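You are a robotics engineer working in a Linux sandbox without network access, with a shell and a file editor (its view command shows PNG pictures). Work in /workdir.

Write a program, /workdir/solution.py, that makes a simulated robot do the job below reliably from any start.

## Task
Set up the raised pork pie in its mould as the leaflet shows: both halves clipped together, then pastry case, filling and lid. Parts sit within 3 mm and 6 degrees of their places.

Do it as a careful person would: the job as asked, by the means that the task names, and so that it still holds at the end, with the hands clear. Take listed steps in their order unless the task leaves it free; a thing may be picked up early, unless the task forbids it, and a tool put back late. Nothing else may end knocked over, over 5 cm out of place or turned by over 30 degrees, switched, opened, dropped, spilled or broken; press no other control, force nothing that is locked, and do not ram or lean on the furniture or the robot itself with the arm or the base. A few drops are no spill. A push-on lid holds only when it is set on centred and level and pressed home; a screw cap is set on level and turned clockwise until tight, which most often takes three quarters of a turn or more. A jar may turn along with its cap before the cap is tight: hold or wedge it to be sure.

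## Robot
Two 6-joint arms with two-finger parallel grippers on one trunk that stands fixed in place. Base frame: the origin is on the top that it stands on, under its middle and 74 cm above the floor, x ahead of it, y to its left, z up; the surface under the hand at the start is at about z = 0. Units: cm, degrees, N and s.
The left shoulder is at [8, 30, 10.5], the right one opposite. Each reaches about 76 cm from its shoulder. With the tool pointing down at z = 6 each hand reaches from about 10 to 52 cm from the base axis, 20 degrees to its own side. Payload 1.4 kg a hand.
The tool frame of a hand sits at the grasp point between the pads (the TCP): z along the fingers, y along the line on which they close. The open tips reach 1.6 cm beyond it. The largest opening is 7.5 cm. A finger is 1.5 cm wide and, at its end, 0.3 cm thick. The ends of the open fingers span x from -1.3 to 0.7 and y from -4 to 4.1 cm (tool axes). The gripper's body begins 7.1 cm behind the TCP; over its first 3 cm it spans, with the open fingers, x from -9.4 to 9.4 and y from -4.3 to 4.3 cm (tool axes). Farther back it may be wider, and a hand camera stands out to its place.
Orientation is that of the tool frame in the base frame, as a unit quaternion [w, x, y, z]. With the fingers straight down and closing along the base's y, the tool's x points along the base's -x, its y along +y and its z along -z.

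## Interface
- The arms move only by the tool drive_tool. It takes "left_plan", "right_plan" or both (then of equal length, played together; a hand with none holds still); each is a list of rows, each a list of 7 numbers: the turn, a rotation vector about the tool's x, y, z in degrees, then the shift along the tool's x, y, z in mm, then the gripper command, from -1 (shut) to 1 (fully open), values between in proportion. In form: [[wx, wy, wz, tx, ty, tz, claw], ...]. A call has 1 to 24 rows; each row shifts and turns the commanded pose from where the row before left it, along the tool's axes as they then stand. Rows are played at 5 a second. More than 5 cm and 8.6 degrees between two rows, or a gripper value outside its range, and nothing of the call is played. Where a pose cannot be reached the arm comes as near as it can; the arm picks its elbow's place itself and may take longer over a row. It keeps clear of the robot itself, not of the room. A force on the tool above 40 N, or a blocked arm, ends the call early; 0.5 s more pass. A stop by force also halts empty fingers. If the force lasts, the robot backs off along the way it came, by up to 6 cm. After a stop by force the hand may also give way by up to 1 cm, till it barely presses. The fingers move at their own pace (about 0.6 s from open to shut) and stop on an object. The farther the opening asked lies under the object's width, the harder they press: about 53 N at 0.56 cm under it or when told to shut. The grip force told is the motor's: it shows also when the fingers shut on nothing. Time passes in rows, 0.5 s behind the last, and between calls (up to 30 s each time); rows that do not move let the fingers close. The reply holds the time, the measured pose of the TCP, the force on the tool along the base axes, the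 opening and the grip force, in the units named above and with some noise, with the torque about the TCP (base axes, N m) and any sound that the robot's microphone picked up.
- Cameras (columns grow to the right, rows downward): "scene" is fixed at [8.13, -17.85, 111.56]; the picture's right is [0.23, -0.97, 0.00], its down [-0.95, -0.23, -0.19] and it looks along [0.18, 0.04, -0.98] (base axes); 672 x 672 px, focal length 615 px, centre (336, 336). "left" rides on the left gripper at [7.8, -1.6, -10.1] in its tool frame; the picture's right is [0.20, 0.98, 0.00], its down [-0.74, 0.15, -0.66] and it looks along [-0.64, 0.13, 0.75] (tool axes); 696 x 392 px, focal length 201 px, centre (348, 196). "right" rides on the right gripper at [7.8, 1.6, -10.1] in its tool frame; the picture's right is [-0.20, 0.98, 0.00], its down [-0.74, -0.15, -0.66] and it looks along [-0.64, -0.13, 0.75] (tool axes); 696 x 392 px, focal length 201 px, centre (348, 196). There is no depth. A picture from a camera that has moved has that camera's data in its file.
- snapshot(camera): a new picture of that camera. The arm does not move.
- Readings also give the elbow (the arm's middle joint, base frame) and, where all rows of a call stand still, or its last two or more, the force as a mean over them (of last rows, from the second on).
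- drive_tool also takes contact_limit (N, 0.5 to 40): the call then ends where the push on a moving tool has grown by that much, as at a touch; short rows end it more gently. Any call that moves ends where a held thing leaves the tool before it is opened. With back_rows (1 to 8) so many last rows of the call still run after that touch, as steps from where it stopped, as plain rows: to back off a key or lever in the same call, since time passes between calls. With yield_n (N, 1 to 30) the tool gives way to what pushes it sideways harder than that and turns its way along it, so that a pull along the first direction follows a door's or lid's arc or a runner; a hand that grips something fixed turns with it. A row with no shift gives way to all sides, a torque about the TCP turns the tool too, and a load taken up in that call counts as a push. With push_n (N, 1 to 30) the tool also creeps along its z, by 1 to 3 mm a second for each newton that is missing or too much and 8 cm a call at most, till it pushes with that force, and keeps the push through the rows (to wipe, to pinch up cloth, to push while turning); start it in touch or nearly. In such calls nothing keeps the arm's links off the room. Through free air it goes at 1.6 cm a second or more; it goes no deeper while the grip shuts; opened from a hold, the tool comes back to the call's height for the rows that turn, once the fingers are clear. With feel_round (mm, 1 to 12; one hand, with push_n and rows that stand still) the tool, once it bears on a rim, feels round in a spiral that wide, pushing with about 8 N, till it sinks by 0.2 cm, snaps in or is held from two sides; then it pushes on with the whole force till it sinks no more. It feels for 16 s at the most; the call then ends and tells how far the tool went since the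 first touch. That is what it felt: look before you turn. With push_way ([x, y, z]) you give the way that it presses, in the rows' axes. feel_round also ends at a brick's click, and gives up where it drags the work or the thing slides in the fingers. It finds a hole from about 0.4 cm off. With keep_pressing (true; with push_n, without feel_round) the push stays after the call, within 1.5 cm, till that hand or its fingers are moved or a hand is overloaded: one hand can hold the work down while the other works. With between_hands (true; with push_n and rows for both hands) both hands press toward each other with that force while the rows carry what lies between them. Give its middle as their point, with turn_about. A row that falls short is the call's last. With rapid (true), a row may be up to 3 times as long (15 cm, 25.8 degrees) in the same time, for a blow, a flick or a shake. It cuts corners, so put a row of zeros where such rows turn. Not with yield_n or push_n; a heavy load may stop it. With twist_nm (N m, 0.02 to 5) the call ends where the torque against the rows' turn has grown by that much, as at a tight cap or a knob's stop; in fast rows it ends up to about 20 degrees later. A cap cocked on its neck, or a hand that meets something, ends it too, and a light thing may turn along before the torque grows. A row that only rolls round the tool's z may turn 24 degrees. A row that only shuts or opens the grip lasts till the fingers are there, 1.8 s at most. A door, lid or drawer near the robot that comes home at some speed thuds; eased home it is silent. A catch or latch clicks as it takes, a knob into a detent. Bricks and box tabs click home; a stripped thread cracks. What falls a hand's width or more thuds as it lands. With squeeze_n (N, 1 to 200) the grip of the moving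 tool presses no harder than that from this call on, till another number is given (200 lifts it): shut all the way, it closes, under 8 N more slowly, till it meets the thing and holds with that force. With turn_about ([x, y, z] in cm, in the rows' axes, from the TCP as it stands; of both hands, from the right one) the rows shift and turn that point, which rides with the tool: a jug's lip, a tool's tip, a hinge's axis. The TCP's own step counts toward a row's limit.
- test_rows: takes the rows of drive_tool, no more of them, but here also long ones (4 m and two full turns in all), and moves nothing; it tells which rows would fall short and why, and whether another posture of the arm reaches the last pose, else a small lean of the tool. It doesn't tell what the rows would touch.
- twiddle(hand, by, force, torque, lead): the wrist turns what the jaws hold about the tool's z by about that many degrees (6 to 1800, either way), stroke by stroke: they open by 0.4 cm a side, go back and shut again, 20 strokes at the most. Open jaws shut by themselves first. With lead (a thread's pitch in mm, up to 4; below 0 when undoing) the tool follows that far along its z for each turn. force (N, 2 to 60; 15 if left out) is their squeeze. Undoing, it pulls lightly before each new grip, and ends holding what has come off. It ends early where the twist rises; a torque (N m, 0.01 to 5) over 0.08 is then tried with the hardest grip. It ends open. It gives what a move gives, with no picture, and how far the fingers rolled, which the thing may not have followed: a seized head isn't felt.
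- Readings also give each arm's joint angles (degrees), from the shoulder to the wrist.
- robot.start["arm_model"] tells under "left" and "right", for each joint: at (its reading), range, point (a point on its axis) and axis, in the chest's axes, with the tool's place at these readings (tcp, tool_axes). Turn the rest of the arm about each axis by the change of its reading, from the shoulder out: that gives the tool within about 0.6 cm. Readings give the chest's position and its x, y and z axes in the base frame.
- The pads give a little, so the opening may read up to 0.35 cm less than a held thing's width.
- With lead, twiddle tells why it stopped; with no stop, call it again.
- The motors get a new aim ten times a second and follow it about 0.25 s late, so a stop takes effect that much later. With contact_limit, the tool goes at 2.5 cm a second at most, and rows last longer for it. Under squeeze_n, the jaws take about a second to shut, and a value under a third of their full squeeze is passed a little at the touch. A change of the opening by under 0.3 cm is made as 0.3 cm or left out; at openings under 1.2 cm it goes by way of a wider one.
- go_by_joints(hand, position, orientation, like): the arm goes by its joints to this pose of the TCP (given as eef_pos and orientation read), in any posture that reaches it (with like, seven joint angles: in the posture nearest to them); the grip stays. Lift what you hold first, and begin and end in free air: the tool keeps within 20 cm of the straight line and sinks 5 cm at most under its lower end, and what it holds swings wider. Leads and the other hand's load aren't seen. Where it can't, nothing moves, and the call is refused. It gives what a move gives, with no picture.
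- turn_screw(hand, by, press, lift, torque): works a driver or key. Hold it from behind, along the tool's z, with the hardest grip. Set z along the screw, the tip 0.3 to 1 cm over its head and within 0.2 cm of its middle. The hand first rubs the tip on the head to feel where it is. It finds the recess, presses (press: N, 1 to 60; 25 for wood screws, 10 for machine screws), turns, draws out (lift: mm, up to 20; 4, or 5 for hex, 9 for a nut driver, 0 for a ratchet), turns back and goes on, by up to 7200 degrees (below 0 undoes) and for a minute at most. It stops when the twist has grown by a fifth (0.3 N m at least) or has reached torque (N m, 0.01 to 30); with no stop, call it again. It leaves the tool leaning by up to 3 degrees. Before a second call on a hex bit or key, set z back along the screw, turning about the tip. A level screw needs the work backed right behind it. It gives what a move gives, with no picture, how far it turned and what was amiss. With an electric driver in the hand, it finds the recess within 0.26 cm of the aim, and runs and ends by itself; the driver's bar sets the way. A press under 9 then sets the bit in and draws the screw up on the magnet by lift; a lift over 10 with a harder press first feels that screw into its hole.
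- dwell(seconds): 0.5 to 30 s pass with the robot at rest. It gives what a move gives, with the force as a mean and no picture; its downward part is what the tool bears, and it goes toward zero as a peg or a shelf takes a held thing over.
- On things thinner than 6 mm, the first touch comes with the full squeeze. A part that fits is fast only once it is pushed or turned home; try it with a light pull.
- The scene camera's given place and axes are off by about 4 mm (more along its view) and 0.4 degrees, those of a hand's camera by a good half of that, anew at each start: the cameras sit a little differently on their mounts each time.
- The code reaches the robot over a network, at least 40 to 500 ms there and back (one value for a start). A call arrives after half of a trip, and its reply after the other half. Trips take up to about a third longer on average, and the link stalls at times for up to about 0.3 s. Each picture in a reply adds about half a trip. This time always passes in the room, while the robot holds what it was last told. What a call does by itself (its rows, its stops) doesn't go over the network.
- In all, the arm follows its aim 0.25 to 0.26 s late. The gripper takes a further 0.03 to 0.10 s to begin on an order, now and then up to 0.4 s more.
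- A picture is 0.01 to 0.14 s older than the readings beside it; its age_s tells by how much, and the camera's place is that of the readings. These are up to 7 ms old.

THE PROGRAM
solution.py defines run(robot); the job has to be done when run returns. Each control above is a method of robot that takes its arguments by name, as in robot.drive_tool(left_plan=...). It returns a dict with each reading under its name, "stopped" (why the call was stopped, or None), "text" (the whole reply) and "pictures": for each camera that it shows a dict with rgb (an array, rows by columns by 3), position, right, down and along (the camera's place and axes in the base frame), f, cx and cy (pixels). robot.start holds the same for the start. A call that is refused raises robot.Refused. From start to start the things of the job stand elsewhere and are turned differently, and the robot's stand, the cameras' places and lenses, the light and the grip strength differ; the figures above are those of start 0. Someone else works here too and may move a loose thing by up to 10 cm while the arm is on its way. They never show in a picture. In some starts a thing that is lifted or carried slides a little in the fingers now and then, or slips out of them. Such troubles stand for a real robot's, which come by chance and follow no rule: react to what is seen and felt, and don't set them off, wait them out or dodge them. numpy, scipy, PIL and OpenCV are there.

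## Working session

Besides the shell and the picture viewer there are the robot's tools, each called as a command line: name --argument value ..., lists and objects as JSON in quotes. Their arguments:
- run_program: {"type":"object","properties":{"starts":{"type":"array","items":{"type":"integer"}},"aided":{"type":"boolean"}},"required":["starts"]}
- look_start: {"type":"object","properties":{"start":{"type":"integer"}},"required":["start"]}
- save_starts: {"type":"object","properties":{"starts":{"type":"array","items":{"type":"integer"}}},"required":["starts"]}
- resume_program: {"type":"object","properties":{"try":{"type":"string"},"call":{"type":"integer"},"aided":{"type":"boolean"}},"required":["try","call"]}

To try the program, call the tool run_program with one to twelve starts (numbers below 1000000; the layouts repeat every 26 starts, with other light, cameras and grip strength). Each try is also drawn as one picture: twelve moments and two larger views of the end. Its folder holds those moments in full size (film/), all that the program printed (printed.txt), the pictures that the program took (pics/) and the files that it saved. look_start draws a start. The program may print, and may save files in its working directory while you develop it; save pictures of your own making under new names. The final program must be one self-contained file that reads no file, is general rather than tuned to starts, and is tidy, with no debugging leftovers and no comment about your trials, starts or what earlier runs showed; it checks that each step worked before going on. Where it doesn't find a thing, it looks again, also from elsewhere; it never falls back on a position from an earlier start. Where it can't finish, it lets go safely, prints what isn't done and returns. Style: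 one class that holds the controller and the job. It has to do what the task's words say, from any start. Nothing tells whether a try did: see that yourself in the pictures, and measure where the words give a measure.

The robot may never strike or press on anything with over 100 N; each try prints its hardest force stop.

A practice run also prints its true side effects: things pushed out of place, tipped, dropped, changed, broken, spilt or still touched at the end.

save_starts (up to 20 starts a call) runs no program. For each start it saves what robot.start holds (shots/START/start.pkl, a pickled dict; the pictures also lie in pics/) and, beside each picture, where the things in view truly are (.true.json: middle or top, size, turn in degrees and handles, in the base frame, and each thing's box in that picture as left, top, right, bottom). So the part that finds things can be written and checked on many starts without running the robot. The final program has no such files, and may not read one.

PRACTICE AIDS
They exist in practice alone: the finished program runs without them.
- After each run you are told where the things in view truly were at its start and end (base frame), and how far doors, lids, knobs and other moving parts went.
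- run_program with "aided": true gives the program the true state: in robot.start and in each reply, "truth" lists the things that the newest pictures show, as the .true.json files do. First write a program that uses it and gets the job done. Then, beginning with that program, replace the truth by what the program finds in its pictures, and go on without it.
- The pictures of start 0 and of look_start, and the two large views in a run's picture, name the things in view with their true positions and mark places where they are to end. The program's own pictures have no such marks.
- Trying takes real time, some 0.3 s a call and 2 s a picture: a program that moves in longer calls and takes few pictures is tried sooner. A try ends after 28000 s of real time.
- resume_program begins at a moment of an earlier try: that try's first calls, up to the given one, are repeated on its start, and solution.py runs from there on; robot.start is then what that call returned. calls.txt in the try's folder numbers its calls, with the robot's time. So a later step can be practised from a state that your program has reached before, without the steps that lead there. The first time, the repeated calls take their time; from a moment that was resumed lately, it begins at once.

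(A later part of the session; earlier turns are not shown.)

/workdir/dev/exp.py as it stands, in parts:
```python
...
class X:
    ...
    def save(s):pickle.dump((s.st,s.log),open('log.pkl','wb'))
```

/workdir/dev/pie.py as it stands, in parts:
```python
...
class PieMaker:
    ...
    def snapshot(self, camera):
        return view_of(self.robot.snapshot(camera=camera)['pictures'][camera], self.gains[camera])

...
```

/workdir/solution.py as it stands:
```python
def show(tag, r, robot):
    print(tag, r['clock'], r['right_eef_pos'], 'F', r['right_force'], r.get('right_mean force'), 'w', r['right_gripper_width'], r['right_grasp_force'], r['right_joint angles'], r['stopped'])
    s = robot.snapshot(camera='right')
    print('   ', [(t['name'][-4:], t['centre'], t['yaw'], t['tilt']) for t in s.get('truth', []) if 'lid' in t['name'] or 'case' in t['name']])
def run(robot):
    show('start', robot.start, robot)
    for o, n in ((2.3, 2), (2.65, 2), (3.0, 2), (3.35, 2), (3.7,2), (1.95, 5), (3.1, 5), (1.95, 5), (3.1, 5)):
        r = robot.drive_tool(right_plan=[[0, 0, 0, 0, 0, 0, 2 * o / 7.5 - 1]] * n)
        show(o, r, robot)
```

resume_program --try "061_start2019" --call 306 --aided true

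```text
start 2019: the program ran to its end; ended at 880 s after 19 calls; force stops 0; side effects: gm lid is still touched; picture: runs/065_start2019/film.png
truly, at the start (base frame, cm): mould half middle [26.5, 21.0, 3.7], turned -80.0 degrees; mould half middle [44.4, 1.9, 4.1], turned -115.0 degrees; mould clip middle [24.5, 6.0, 4.3], turned -90.0 degrees; mould clip middle [24.5, -20.0, 4.3], turned -90.0 degrees; pastry case middle [43.2, -21.4, 4.3], turned 104.0 degrees; pork filling middle [25.5, -36.9, 3.0], turned -101.0 degrees; pastry lid middle [33.5, -27.0, 3.7], turned -90.0 degrees; mould base middle [34.0, -7.0, 1.9], turned -90.0 degrees; red prep board middle [34.0, -7.0, 1.8], turned -90.0 degrees; pork pie leaflet middle [64.1, -3.6, 13.3], turned -86.0 degrees
truly, at the end (base frame, cm): mould half middle [35.6, -6.9, 4.4], turned -89.0 degrees; mould half middle [32.1, -6.9, 4.4], turned 91.0 degrees; mould clip middle [33.7, -0.8, 4.6], turned 91.0 degrees; mould clip middle [34.0, -13.0, 4.6], turned -89.0 degrees; pastry case middle [33.7, -6.8, 5.0], turned -92.0 degrees; pastry lid middle [33.3, -6.8, 8.9], turned -121.0 degrees; mould base middle [34.0, -7.0, 1.9], turned -90.0 degrees; red prep board middle [34.0, -7.0, 1.8], turned -90.0 degrees; pork pie leaflet middle [64.1, -3.6, 13.3], turned -86.0 degrees
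start 857.3 [33.9, -7.45, 10.09] F [0.9, 1.1, 0.9] [0.27, 0.41, 0.47] w 1.93 0.3 [39.0, 11.2, 0.0, 97.5, 52.6, 92.5, 9.1] None
    [('case', [34.0, -6.9, 5.0], -91.0, 0), (' lid', [34.1, -7.0, 8.6], -90.0, 0)]
2.3 859.2 [33.9, -7.47, 10.09] F [-0.2, 0.1, 1.8] [0.27, 0.06, 0.98] w 2.33 0.1 [39.0, 11.2, 0.0, 97.5, 52.7, 92.6, 9.1] None
    [('case', [33.7, -6.7, 5.0], -92.0, 0), (' lid', [32.9, -6.4, 9.0], -122.0, 7)]
2.65 861.5 [33.79, -6.79, 10.5] F [-0.2, 0.0, 1.2] [0.62, 1.0, 1.11] w 2.63 0.3 [39.4, 11.1, 0.0, 96.8, 52.6, 91.6, 9.8] None
    [('case', [33.7, -6.7, 5.0], -92.0, 0), (' lid', [32.9, -6.4, 9.0], -122.0, 7)]
3.0 863.4 [33.84, -6.87, 10.52] F [0.1, 0.7, 1.3] [-0.14, 0.42, 0.38] w 3.04 0.3 [39.3, 11.1, 0.0, 96.8, 52.6, 91.6, 9.5] None
    [('case', [33.7, -6.7, 5.0], -92.0, 0), (' lid', [32.9, -6.3, 9.0], -122.0, 7)]
3.35 865.4 [33.85, -6.9, 10.5] F [0.7, 1.0, 1.4] [0.53, 0.78, 1.01] w 3.34 0.0 [39.2, 11.0, 0.0, 96.8, 52.6, 91.6, 9.5] None
    [('case', [33.7, -6.7, 5.0], -92.0, 0), (' lid', [32.9, -6.3, 9.0], -122.0, 7)]
3.7 867.2 [33.83, -6.92, 10.5] F [0.2, 0.6, 0.7] [-0.36, -0.1, 0.57] w 3.73 0.2 [39.2, 11.1, 0.0, 96.8, 52.7, 91.6, 9.4] None
    [('case', [33.7, -6.7, 5.0], -92.0, 0), (' lid', [32.9, -6.3, 9.0], -122.0, 7)]
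1.95 870.6 [33.81, -6.91, 10.41] F [-1.0, 0.7, 0.6] [0.35, 0.7, 0.95] w 1.86 0.3 [39.2, 11.0, 0.0, 97.0, 52.5, 91.4, 9.5] None
    [('case', [33.7, -6.8, 5.0], -92.0, 0), (' lid', [33.2, -6.7, 8.9], -122.0, 6)]
3.1 873.5 [33.84, -6.94, 10.42] F [0.3, 0.6, 0.7] [0.36, 0.61, 1.12] w 3.06 0.0 [39.2, 11.0, 0.0, 97.1, 52.4, 91.5, 9.4] None
    [('case', [33.7, -6.8, 5.0], -92.0, 0), (' lid', [33.2, -6.7, 9.0], -122.0, 6)]
1.95 876.5 [33.77, -6.98, 10.42] F [0.1, 0.8, 0.1] [0.11, 0.54, 0.53] w 1.79 1.3 [39.2, 11.0, 0.0, 97.1, 52.5, 91.4, 9.5] None
    [('case', [33.7, -6.8, 5.0], -92.0, 0), (' lid', [33.3, -6.8, 8.9], -122.0, 6)]
3.1 879.1 [33.8, -6.98, 10.43] F [-0.2, -0.2, 0.2] [0.1, 0.28, 0.76] w 3.08 0.0 [39.2, 10.9, 0.0, 97.1, 52.5, 91.4, 9.3] None
    [('case', [33.7, -6.8, 5.0], -92.0, 0), (' lid', [33.3, -6.8, 8.9], -121.0, 6)]
```

```bash
cd /workdir; python3 - <<'EOF'
s=open('solution.py').read()
s=s[:s.index('    for o, n in')]+'''    def f(o, n, dz=0):
        r = robot.drive_tool(right_plan=[[0, 0, 0, 0.34*dz/n, 0, -0.94*dz/n, 2 * o / 7.5 - 1]] * n)
        show((o, dz), r, robot)
    f(1.95, 5)
    f(1.95, 4, 8)
    f(3.1, 5)
    f(1.95, 5)
    f(3.1, 5)
'''
open('solution.py','w').write(s)
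EOF
```

```text
(no output)
```

resume_program --try "061_start2019" --call 306 --aided true

```text
start 2019: the program ran to its end; ended at 871 s after 11 calls; force stops 0; side effects: none; picture: runs/066_start2019/film.png
truly, at the start (base frame, cm): mould half middle [26.5, 21.0, 3.7], turned -80.0 degrees; mould half middle [44.4, 1.9, 4.1], turned -115.0 degrees; mould clip middle [24.5, 6.0, 4.3], turned -90.0 degrees; mould clip middle [24.5, -20.0, 4.3], turned -90.0 degrees; pastry case middle [43.2, -21.4, 4.3], turned 104.0 degrees; pork filling middle [25.5, -36.9, 3.0], turned -101.0 degrees; pastry lid middle [33.5, -27.0, 3.7], turned -90.0 degrees; mould base middle [34.0, -7.0, 1.9], turned -90.0 degrees; red prep board middle [34.0, -7.0, 1.8], turned -90.0 degrees; pork pie leaflet middle [64.1, -3.6, 13.3], turned -86.0 degrees
truly, at the end (base frame, cm): mould half middle [35.7, -6.9, 4.4], turned -89.0 degrees; mould half middle [32.3, -7.0, 4.4], turned 91.0 degrees; mould clip middle [33.8, -0.9, 4.6], turned 90.0 degrees; mould clip middle [34.1, -13.0, 4.6], turned -90.0 degrees; pastry case middle [34.0, -7.0, 5.0], turned -91.0 degrees; pastry lid middle [34.0, -7.1, 8.6], turned -90.0 degrees; mould base middle [34.0, -7.0, 1.9], turned -90.0 degrees; red prep board middle [34.0, -7.0, 1.8], turned -90.0 degrees; pork pie leaflet middle [64.1, -3.6, 13.3], turned -86.0 degrees
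start 857.3 [33.9, -7.45, 10.09] F [0.9, 1.1, 0.9] [0.27, 0.41, 0.47] w 1.93 0.3 [39.0, 11.2, 0.0, 97.5, 52.6, 92.5, 9.1] None
    [('case', [34.0, -6.9, 5.0], -91.0, 0), (' lid', [34.1, -7.0, 8.6], -90.0, 0)]
(1.95, 0) 859.9 [33.9, -7.46, 10.09] F [0.2, 0.7, 0.8] [0.64, 0.68, 1.26] w 1.93 0.1 [39.0, 11.2, 0.0, 97.5, 52.6, 92.5, 9.1] None
    [('case', [34.0, -6.9, 5.0], -91.0, 0), (' lid', [34.1, -7.0, 8.6], -90.0, 0)]
(1.95, 8) 862.1 [33.5, -7.65, 10.16] F [0.3, 1.5, -0.5] None w 1.93 0.6 [39.1, 10.9, 0.0, 97.5, 53.6, 92.4, 9.1] None
    [('case', [34.0, -6.9, 5.0], -91.0, 0), (' lid', [34.0, -7.1, 8.6], -90.0, 0)]
(3.1, 0) 864.7 [33.43, -7.76, 10.15] F [0.3, 0.2, 0.0] [0.43, 0.61, -0.06] w 3.13 0.0 [39.1, 10.9, 0.0, 97.5, 53.9, 92.5, 9.1] None
    [('case', [34.0, -6.9, 5.0], -91.0, 0), (' lid', [34.0, -7.1, 8.6], -90.0, 0)]
(1.95, 0) 867.8 [33.3, -7.8, 10.25] F [0.8, 0.8, -0.1] [0.66, 0.49, -0.09] w 1.85 0.6 [39.1, 10.8, 0.0, 97.5, 54.1, 92.4, 9.1] None
    [('case', [34.0, -7.0, 5.0], -91.0, 0), (' lid', [34.0, -7.1, 8.6], -90.0, 0)]
(3.1, 0) 870.5 [33.3, -7.81, 10.25] F [1.2, 1.2, 0.2] [0.74, 0.57, 0.18] w 3.14 0.2 [39.1, 10.7, 0.0, 97.5, 54.1, 92.4, 9.1] None
    [('case', [34.0, -7.0, 5.0], -91.0, 0), (' lid', [34.0, -7.1, 8.6], -90.0, 0)]
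```

```bash
cd /workdir; cat > tools/calls.sh <<'EOF'
#!/bin/sh
# calls.sh RUN from to : call durations
awk -v a=${2:-0} -v b=${3:-9999} '{d=$2-p; p=$2} $1>=a && $1<=b {printf "%s:%s%.1f ", $1, substr($4,1,1), d; if($1%25==0)printf "[t=%d]\n",p}' /workdir/runs/$1/calls.txt | sed 's/:s0\.[0-9]/s/g'; echo
EOF
chmod +x tools/calls.sh; tools/calls.sh 061_start2013 1 110; tools/calls.sh 061_start2018 1 310; tools/calls.sh 061_start2021 260 498
```

```text
1s 2:d6.3 3:d3.9 4:d5.5 5:d3.0 6s 7s 8:d35.6 9:d5.6 10:d5.4 11s 12:d6.4 13s 14:d3.3 15s 16:d3.0 17s 18:d2.6 19:d3.3 20s 21:d4.8 22s 23:d2.4 24s 25:d4.7 [t=98]
26s 27:d3.0 28:d2.9 29:d2.9 30s 31:d2.6 32s 33:d2.2 34s 35:d2.2 36s 37:d2.3 38s 39:d3.3 40:d2.8 41:d2.9 42s 43:d2.1 44s 45:d3.4 46:d2.5 47:d2.6 48:d2.9 49s 50:d3.1 [t=142]
51s 52:d3.0 53s 54:d2.6 55:d1.5 56:d3.6 57s 58:d11.5 59:d5.5 60:d4.0 61s 62:d5.7 63:d5.4 64:d2.3 65s 66:d7.2 67:d5.5 68:d2.9 69s 70:d5.7 71:d5.5 72:d2.5 73s 74:d7.7 75s [t=226]
76:d3.7 77s 78:d3.6 79:d5.5 80:d5.5 81:d3.4 82s 83:d5.7 84:d5.5 85:d3.0 86s 87:d20.0 88:d5.5 89:d5.5 90:d2.4 91s 92:d18.8 93:d5.6 94:d3.1 95:d5.8 96:d5.4 97:d1.4 98s 99:d6.5 100:d5.5 [t=348]
101:d2.6 102s 103:d7.3 104:d5.8 105:d5.4 106:d2.9 107s 108:d21.1 109:d5.4 110:d5.5 
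1s 2:d6.2 3:d3.5 4:d5.6 5:d3.1 6s 7s 8:d35.7 9:d5.5 10:d4.3 11s 12:d4.1 13s 14:d3.9 15:d5.7 16:d5.5 17:d3.7 18s 19:d12.6 20:d5.5 21:d3.7 22s 23:d3.6 24s 25:d3.5 [t=117]
26s 27s 28:d2.7 29:d3.3 30s 31:d6.1 32:d5.6 33:d4.5 34s 35:d2.7 36s 37:d4.7 38s 39:d3.5 40:d2.7 41:d2.7 42s 43:d2.9 44:d1.3 45:d3.5 46s 47:d5.9 48:d3.5 49s 50:d5.8 [t=181]
51:d5.0 52s 53:d3.6 54s 55:d3.6 56s 57s 58:d2.7 59:d3.4 60s 61:d6.3 62:d5.6 63:d4.9 64s 65:d4.7 66s 67:d3.1 68s 69:d3.3 70:d2.7 71:d2.9 72s 73:d3.2 74s 75:d3.3 [t=241]
76s 77:d3.0 78:d1.5 79:d3.7 80s 81:d6.0 82:d3.4 83s 84:d5.8 85:d1.2 86s 87:d5.2 88s 89:d3.5 90s 91s 92:d2.6 93:d3.4 94s 95:d5.0 96s 97:d3.5 98s 99:d3.0 100:d3.0 [t=297]
101:d2.7 102s 103:d3.4 104s 105:d3.7 106s 107:d3.1 108s 109:d3.1 110s 111:d2.5 112s 113:d2.9 114:d1.3 115:d3.6 116s 117:d7.1 118:d2.6 119s 120:d5.8 121:d5.5 122:d2.4 123s 124:d3.9 125s [t=353]
126:d3.5 127s 128s 129:d2.7 130:d3.3 131s 132:d6.2 133:d5.5 134:d4.8 135s 136:d3.0 137s 138:d3.1 139:d2.7 140s 141:d3.0 142s 143:d3.6 144s 145:d3.7 146s 147:d3.1 148s 149:d2.8 150s [t=407]
151:d2.8 152:d1.3 153:d3.5 154s 155:d7.4 156:d3.5 157s 158:d5.8 159:d2.7 160s 161:d3.9 162s 163:d3.5 164s 165:d2.9 166:d2.9 167:d2.9 168s 169:d3.7 170:d3.5 171s 172:d6.2 173:d5.6 174:d1.3 175s [t=472]
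176:d3.5 177s 178:d3.2 179s 180:d3.2 181:d2.7 182:d2.7 183s 184:d3.6 185s 186:d3.6 187s 188:d3.1 189s 190:d2.9 191s 192:d2.9 193s 194:d2.6 195s 196:d2.9 197s 198:d2.8 199s 200:d1.8 [t=515]
201:d3.5 202s 203:d6.1 204:d2.3 205s 206:d5.8 207:d2.2 208s 209:d7.7 210s 211:d6.3 212s 213:d4.2 214s 215:d4.5 216:d5.7 217:d3.9 218s 219:d9.5 220:d2.1 221s 222:d5.3 223:d5.6 224:d2.3 225s [t=595]
226:d9.2 227:d1.5 228s 229:s3.7 230:d10.4 231s 232:s4.4 233:d11.8 234s 235:s4.4 236:d11.0 237:d3.9 238:d5.6 239:d3.3 240s 241:s3.5 242:d5.7 243:d1.1 244s 245:s4.0 246:d7.2 247s 248:s4.0 249:d11.6 250:d5.5 [t=708]
251:d4.3 252s 253:d10.0 254:d2.1 255s 256:d5.0 257:d5.6 258:d2.3 259s 260:d8.8 261s 262:s3.5 263:d9.4 264s 265:s3.9 266:d11.6 267s 268:s4.1 269:d11.5 270:d3.9 271:d5.6 272:d3.3 273s 274:s3.5 275:d5.6 [t=813]
276s 277:s3.3 278:d6.7 279s 280:s3.3 281:d11.1 282:d5.5 283:d3.3 284s 285:d9.0 286:d2.1 287s 288:d5.1 289:d5.5 290:d2.3 291s 292:d8.4 293s 294:s3.3 295:d9.0 296s 297:s3.6 298:d11.2 299s 300:s3.8 [t=911]
301:d9.4 302:d3.9 303:d5.6 304:d3.3 305s 306:s3.4 307:d4.9 308s 309:s3.6 310:d6.9 
260:d5.6 261:d5.0 262s 263:d5.9 264:d5.6 265:d4.3 266s 267:d5.1 268s 269:d3.7 270s 271:d3.0 272:d3.0 273:d3.0 274s 275:d4.0 [t=764]
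276:d3.2 277s 278:d6.0 279:d5.6 280:d3.2 281s 282:d4.0 283s 284:d2.4 285s 286:d3.3 287:d2.5 288s 289:d3.2 290s 291:d3.1 292:d2.8 293:d2.8 294s 295:d3.3 296:d2.8 297:d2.8 298s 299:d3.2 300:d3.1 [t=824]
301s 302:d3.4 303s 304:d3.4 305s 306:d3.6 307s 308:d3.1 309s 310:d3.1 311s 312:d2.9 313s 314:d1.8 315:d4.0 316s 317:d2.1 318:d5.7 319:d2.4 320s 321:d3.5 322s 323:d3.1 324:d1.6 325:d4.0 [t=874]
326s 327:d2.0 328:d5.6 329:d5.6 330:d1.8 331s 332:d2.8 333s 334:d2.6 335s 336:d2.2 337s 338:d3.0 339:d2.7 340:d3.1 341s 342:d3.2 343:d2.8 344:d2.8 345s 346:d3.1 347:d2.8 348:d3.0 349s 350:d7.4 [t=933]
351:d1.5 352:d3.8 353s 354:d7.2 355:d5.2 356s 357:d2.9 358s 359:d2.8 360s 361:d2.8 362s 363:d3.2 364:d2.9 365:d2.8 366s 367:d2.9 368s 369:d3.1 370:d2.8 371:d2.8 372s 373:d3.0 374:d2.8 375:d2.8 [t=991]
376s 377:d7.4 378:d4.0 379:d1.7 380:d3.8 381s 382:d1.9 383:d3.4 384s 385:d2.6 386s 387:d7.4 388:d4.6 389:d1.6 390:d3.8 391s 392:d2.0 393:d3.4 394s 395:d2.8 396s 397:d3.0 398:d2.9 399s 400:d7.4 [t=1057]
401:d1.4 402:d2.8 403:d3.6 404:d4.4 405:d1.6 406:d3.8 407s 408:d8.4 409:d4.6 410s 411:d14.9 412:d4.6 413s 414:d5.6 415s 416:d3.4 417s 418:d3.3 419s 420:d2.8 421s 422:d3.1 423s 424:d3.1 425s [t=1131]
426:d2.9 427s 428:d2.7 429s 430:d2.9 431:d1.6 432:d3.5 433s 434:d8.7 435:d5.7 436s 437:d5.8 438:d4.1 439s 440:d5.0 441s 442:d3.7 443s 444s 445:d4.0 446:d3.4 447s 448:d6.1 449:d4.2 450s [t=1199]
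451:d3.7 452s 453:d3.2 454:d2.8 455:d2.8 456s 457:d3.3 458:d2.8 459s 460:d3.2 461:d2.9 462:d2.8 463s 464:d3.3 465:d2.8 466:d2.9 467s 468:d3.3 469:d2.8 470:d2.7 471s 472:d3.3 473:d2.8 474:d2.8 475s [t=1255]
476:d3.5 477s 478:d2.6 479s 480:d3.1 481s 482:d2.9 483s 484:d2.7 485s 486:d3.1 487s 488:d2.9 489s 490:d3.2 491:d1.5 492:d2.4 493:d2.1 494:d3.9 495s 496:d6.3 497:d4.8 498s 
```

```bash
cd /workdir; cat > dev/x_show.py <<'EOF'
def run(robot):
    r = robot.dwell(seconds=0.5)
    print(r['clock'], r['right_eef_pos'], r['right_orientation'], r['right_gripper_width'], r['right_joint angles'])
    for c in ('scene', 'right'):
        r = robot.snapshot(camera=c)
    print([(t['name'].split()[1], t['centre'], t['yaw'], t['tilt']) for t in r.get('truth', [])])
EOF
cp dev/x_show.py solution.py
```

```text
(no output)
```

resume_program --try "061_start2013" --call 75 --aided true

```text
start 2013: the program ran to its end; ended at 228 s after 3 calls; force stops 0; side effects: none; picture: runs/067_start2013/film.png
truly, at the start (base frame, cm): mould half middle [27.2, -3.0, 4.1], turned -90.0 degrees; mould half middle [42.9, -18.6, 4.1], turned 95.0 degrees; mould clip middle [19.5, -9.0, 4.3], turned -90.0 degrees; mould clip middle [19.5, -35.0, 4.3], turned -90.0 degrees; pastry case middle [38.2, -38.2, 4.3], turned 165.0 degrees; pork filling middle [15.7, -42.1, 3.6], turned 149.0 degrees; pastry lid middle [28.5, -42.0, 3.7], turned -90.0 degrees; mould base middle [29.0, -22.0, 1.9], turned -90.0 degrees; red prep board middle [29.0, -22.0, 1.8], turned -90.0 degrees
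truly, at the end (base frame, cm): mould half middle [30.6, -22.1, 4.4], turned -92.0 degrees; mould half middle [42.9, -18.6, 4.1], turned 95.0 degrees; mould clip middle [19.5, -9.0, 4.3], turned -90.0 degrees; pastry case middle [38.2, -38.2, 4.3], turned 165.0 degrees; pork filling middle [15.7, -42.1, 3.6], turned 149.0 degrees; pastry lid middle [28.5, -42.0, 3.7], turned -90.0 degrees; mould base middle [28.9, -22.0, 1.9], turned -90.0 degrees; red prep board middle [29.0, -22.0, 1.8], turned -90.0 degrees; pork pie leaflet middle [57.3, -24.9, 13.3], turned -93.0 degrees
227.6 [39.7, -18.92, 10.31] [-0.109, 0.734, -0.669, -0.051] 2.58 [19.8, 12.8, 0.0, 94.4, 64.4, 79.0, -74.6]
[('half', [30.6, -22.1, 4.4], -92.0, 0), ('half', [42.9, -18.6, 4.1], 95.0, 0), ('clip', [19.5, -9.0, 4.3], -90.0, 0), ('case', [38.2, -38.2, 4.3], 165.0, 0), ('filling', [15.7, -42.1, 3.6], 149.0, 0), ('lid', [28.5, -42.0, 3.7], -90.0, 0), ('base', [28.9, -22.0, 1.9], -90.0, 0), ('prep', [29.0, -22.0, 1.8], -90.0, 0), ('pie', [57.3, -24.9, 13.3], -93.0, 0)]
```

resume_program --try "061_start2013" --call 77 --aided true

```text
start 2013: the program ran to its end; ended at 232 s after 3 calls; force stops 0; side effects: none; picture: runs/068_start2013/film.png
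truly, at the start (base frame, cm): mould half middle [27.2, -3.0, 4.1], turned -90.0 degrees; mould half middle [42.9, -18.6, 4.1], turned 95.0 degrees; mould clip middle [19.5, -9.0, 4.3], turned -90.0 degrees; mould clip middle [19.5, -35.0, 4.3], turned -90.0 degrees; pastry case middle [38.2, -38.2, 4.3], turned 165.0 degrees; pork filling middle [15.7, -42.1, 3.6], turned 149.0 degrees; pastry lid middle [28.5, -42.0, 3.7], turned -90.0 degrees; mould base middle [29.0, -22.0, 1.9], turned -90.0 degrees; red prep board middle [29.0, -22.0, 1.8], turned -90.0 degrees
truly, at the end (base frame, cm): mould half middle [30.6, -22.1, 4.4], turned -92.0 degrees; mould half middle [45.6, -18.4, 2.4], turned 87.0 degrees; mould clip middle [19.5, -9.0, 4.3], turned -90.0 degrees; pastry case middle [38.2, -38.2, 4.3], turned 165.0 degrees; pork filling middle [15.7, -42.1, 3.6], turned 149.0 degrees; pastry lid middle [28.5, -42.0, 3.7], turned -90.0 degrees; mould base middle [28.9, -22.0, 1.9], turned -90.0 degrees; red prep board middle [29.0, -22.0, 1.8], turned -90.0 degrees; pork pie leaflet middle [57.4, -25.0, 13.3], turned -93.0 degrees
231.3 [40.02, -18.87, 7.03] [-0.102, 0.735, -0.668, -0.055] 2.58 [19.7, 15.2, 0.0, 98.8, 58.6, 79.0, -75.1]
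[('half', [30.6, -22.1, 4.4], -92.0, 0), ('half', [45.6, -18.4, 2.4], 87.0, 74), ('clip', [19.5, -9.0, 4.3], -90.0, 0), ('case', [38.2, -38.2, 4.3], 165.0, 0), ('filling', [15.7, -42.1, 3.6], 149.0, 0), ('lid', [28.5, -42.0, 3.7], -90.0, 0), ('base', [28.9, -22.0, 1.9], -90.0, 0), ('prep', [29.0, -22.0, 1.8], -90.0, 0), ('pie', [57.4, -25.0, 13.3], -93.0, 0)]
```

resume_program --try "061_start2018" --call 212 --aided true

```text
start 2018: the program ran to its end; ended at 553 s after 3 calls; force stops 0; side effects: none; picture: runs/069_start2018/film.png
truly, at the start (base frame, cm): mould half middle [35.9, -12.2, 4.1], turned -105.0 degrees; mould half middle [45.6, -17.8, 4.1], turned 80.0 degrees; mould clip middle [24.5, -24.0, 4.3], turned -90.0 degrees; mould clip middle [24.5, -50.0, 4.3], turned -90.0 degrees; pastry case middle [45.3, -56.1, 4.3], turned -174.0 degrees; pork filling middle [46.8, -66.4, 3.1], turned 62.0 degrees; pastry lid middle [33.5, -57.0, 3.7], turned -90.0 degrees; mould base middle [34.0, -37.0, 1.9], turned -90.0 degrees; red prep board middle [34.0, -37.0, 1.8], turned -90.0 degrees
truly, at the end (base frame, cm): mould half middle [32.2, -37.1, 4.4], turned 90.0 degrees; mould half middle [35.7, -37.0, 4.4], turned -90.0 degrees; mould clip middle [33.9, -30.9, 4.6], turned 90.0 degrees; mould clip middle [34.0, -43.2, 4.6], turned -90.0 degrees; pastry case middle [34.1, -37.0, 5.0], turned 90.0 degrees; pork filling middle [46.8, -66.5, 3.1], turned 61.0 degrees; pastry lid middle [33.5, -57.0, 3.7], turned -90.0 degrees; pork pie leaflet middle [63.3, -39.2, 13.3], turned -86.0 degrees; mould base middle [34.0, -37.0, 1.9], turned -90.0 degrees; red prep board middle [34.0, -37.0, 1.8], turned -90.0 degrees
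552.4 [45.62, -67.98, 7.6] [0.296, 0.266, 0.916, 0.047] 7.5 [-49.7, 52.2, 0.0, 43.8, 56.8, 67.2, -11.7]
[('half', [32.2, -37.1, 4.4], 90.0, 0), ('half', [35.7, -37.0, 4.4], -90.0, 0), ('clip', [33.9, -30.9, 4.6], 90.0, 0), ('clip', [34.0, -43.2, 4.6], -90.0, 0), ('case', [34.1, -37.0, 5.0], 90.0, 0), ('filling', [46.8, -66.5, 3.1], 61.0, 23), ('lid', [33.5, -57.0, 3.7], -90.0, 0), ('pie', [63.3, -39.2, 13.3], -86.0, 0), ('base', [34.0, -37.0, 1.9], -90.0, 0), ('prep', [34.0, -37.0, 1.8], -90.0, 0)]
```

resume_program --try "061_start2018" --call 214 --aided true

```text
start 2018: the program ran to its end; ended at 558 s after 3 calls; force stops 0; side effects: none; picture: runs/070_start2018/film.png
truly, at the start (base frame, cm): mould half middle [35.9, -12.2, 4.1], turned -105.0 degrees; mould half middle [45.6, -17.8, 4.1], turned 80.0 degrees; mould clip middle [24.5, -24.0, 4.3], turned -90.0 degrees; mould clip middle [24.5, -50.0, 4.3], turned -90.0 degrees; pastry case middle [45.3, -56.1, 4.3], turned -174.0 degrees; pork filling middle [46.8, -66.4, 3.1], turned 62.0 degrees; pastry lid middle [33.5, -57.0, 3.7], turned -90.0 degrees; mould base middle [34.0, -37.0, 1.9], turned -90.0 degrees; red prep board middle [34.0, -37.0, 1.8], turned -90.0 degrees
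truly, at the end (base frame, cm): mould half middle [32.2, -37.1, 4.4], turned 90.0 degrees; mould half middle [35.7, -37.0, 4.4], turned -90.0 degrees; mould clip middle [33.9, -30.9, 4.6], turned 90.0 degrees; mould clip middle [34.0, -43.2, 4.6], turned -90.0 degrees; pastry case middle [34.1, -37.0, 5.0], turned 90.0 degrees; pork filling middle [50.2, -68.2, 2.3], turned 58.0 degrees; pastry lid middle [33.5, -57.0, 3.7], turned -90.0 degrees; red prep board middle [34.0, -37.0, 1.8], turned -90.0 degrees; mould base middle [34.0, -37.0, 1.9], turned -90.0 degrees; pork pie leaflet middle [63.3, -39.2, 13.3], turned -86.0 degrees
556.9 [45.68, -66.74, 4.33] [0.297, 0.278, 0.912, 0.05] 7.5 [-48.8, 48.2, 0.0, 58.6, 45.4, 67.6, -9.4]
[('half', [32.2, -37.1, 4.4], 90.0, 0), ('half', [35.7, -37.0, 4.4], -90.0, 0), ('clip', [33.9, -30.9, 4.6], 90.0, 0), ('clip', [34.0, -43.2, 4.6], -90.0, 0), ('case', [34.1, -37.0, 5.0], 90.0, 0), ('filling', [50.2, -68.2, 2.3], 58.0, 90), ('lid', [33.5, -57.0, 3.7], -90.0, 0), ('prep', [34.0, -37.0, 1.8], -90.0, 0), ('base', [34.0, -37.0, 1.9], -90.0, 0), ('pie', [63.3, -39.2, 13.3], -86.0, 0)]
```

```bash
cd /workdir; python3 - <<'EOF'
from PIL import Image
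import glob
fs=[glob.glob(f'runs/{r}*/pics/*_right.png')[-1] for r in ('067','068','069','070')]
S=Image.new('RGB',(1500,1100))
for i,f in enumerate(fs):
    S.paste(Image.open(f).crop((190,70,490,290)).resize((750,550),Image.BICUBIC).point(lambda v:255*(v/255)**0.8),(750*(i%2),550*(i//2)))
S.save('/tmp/a.png')
EOF
```

```text
(no output)
```

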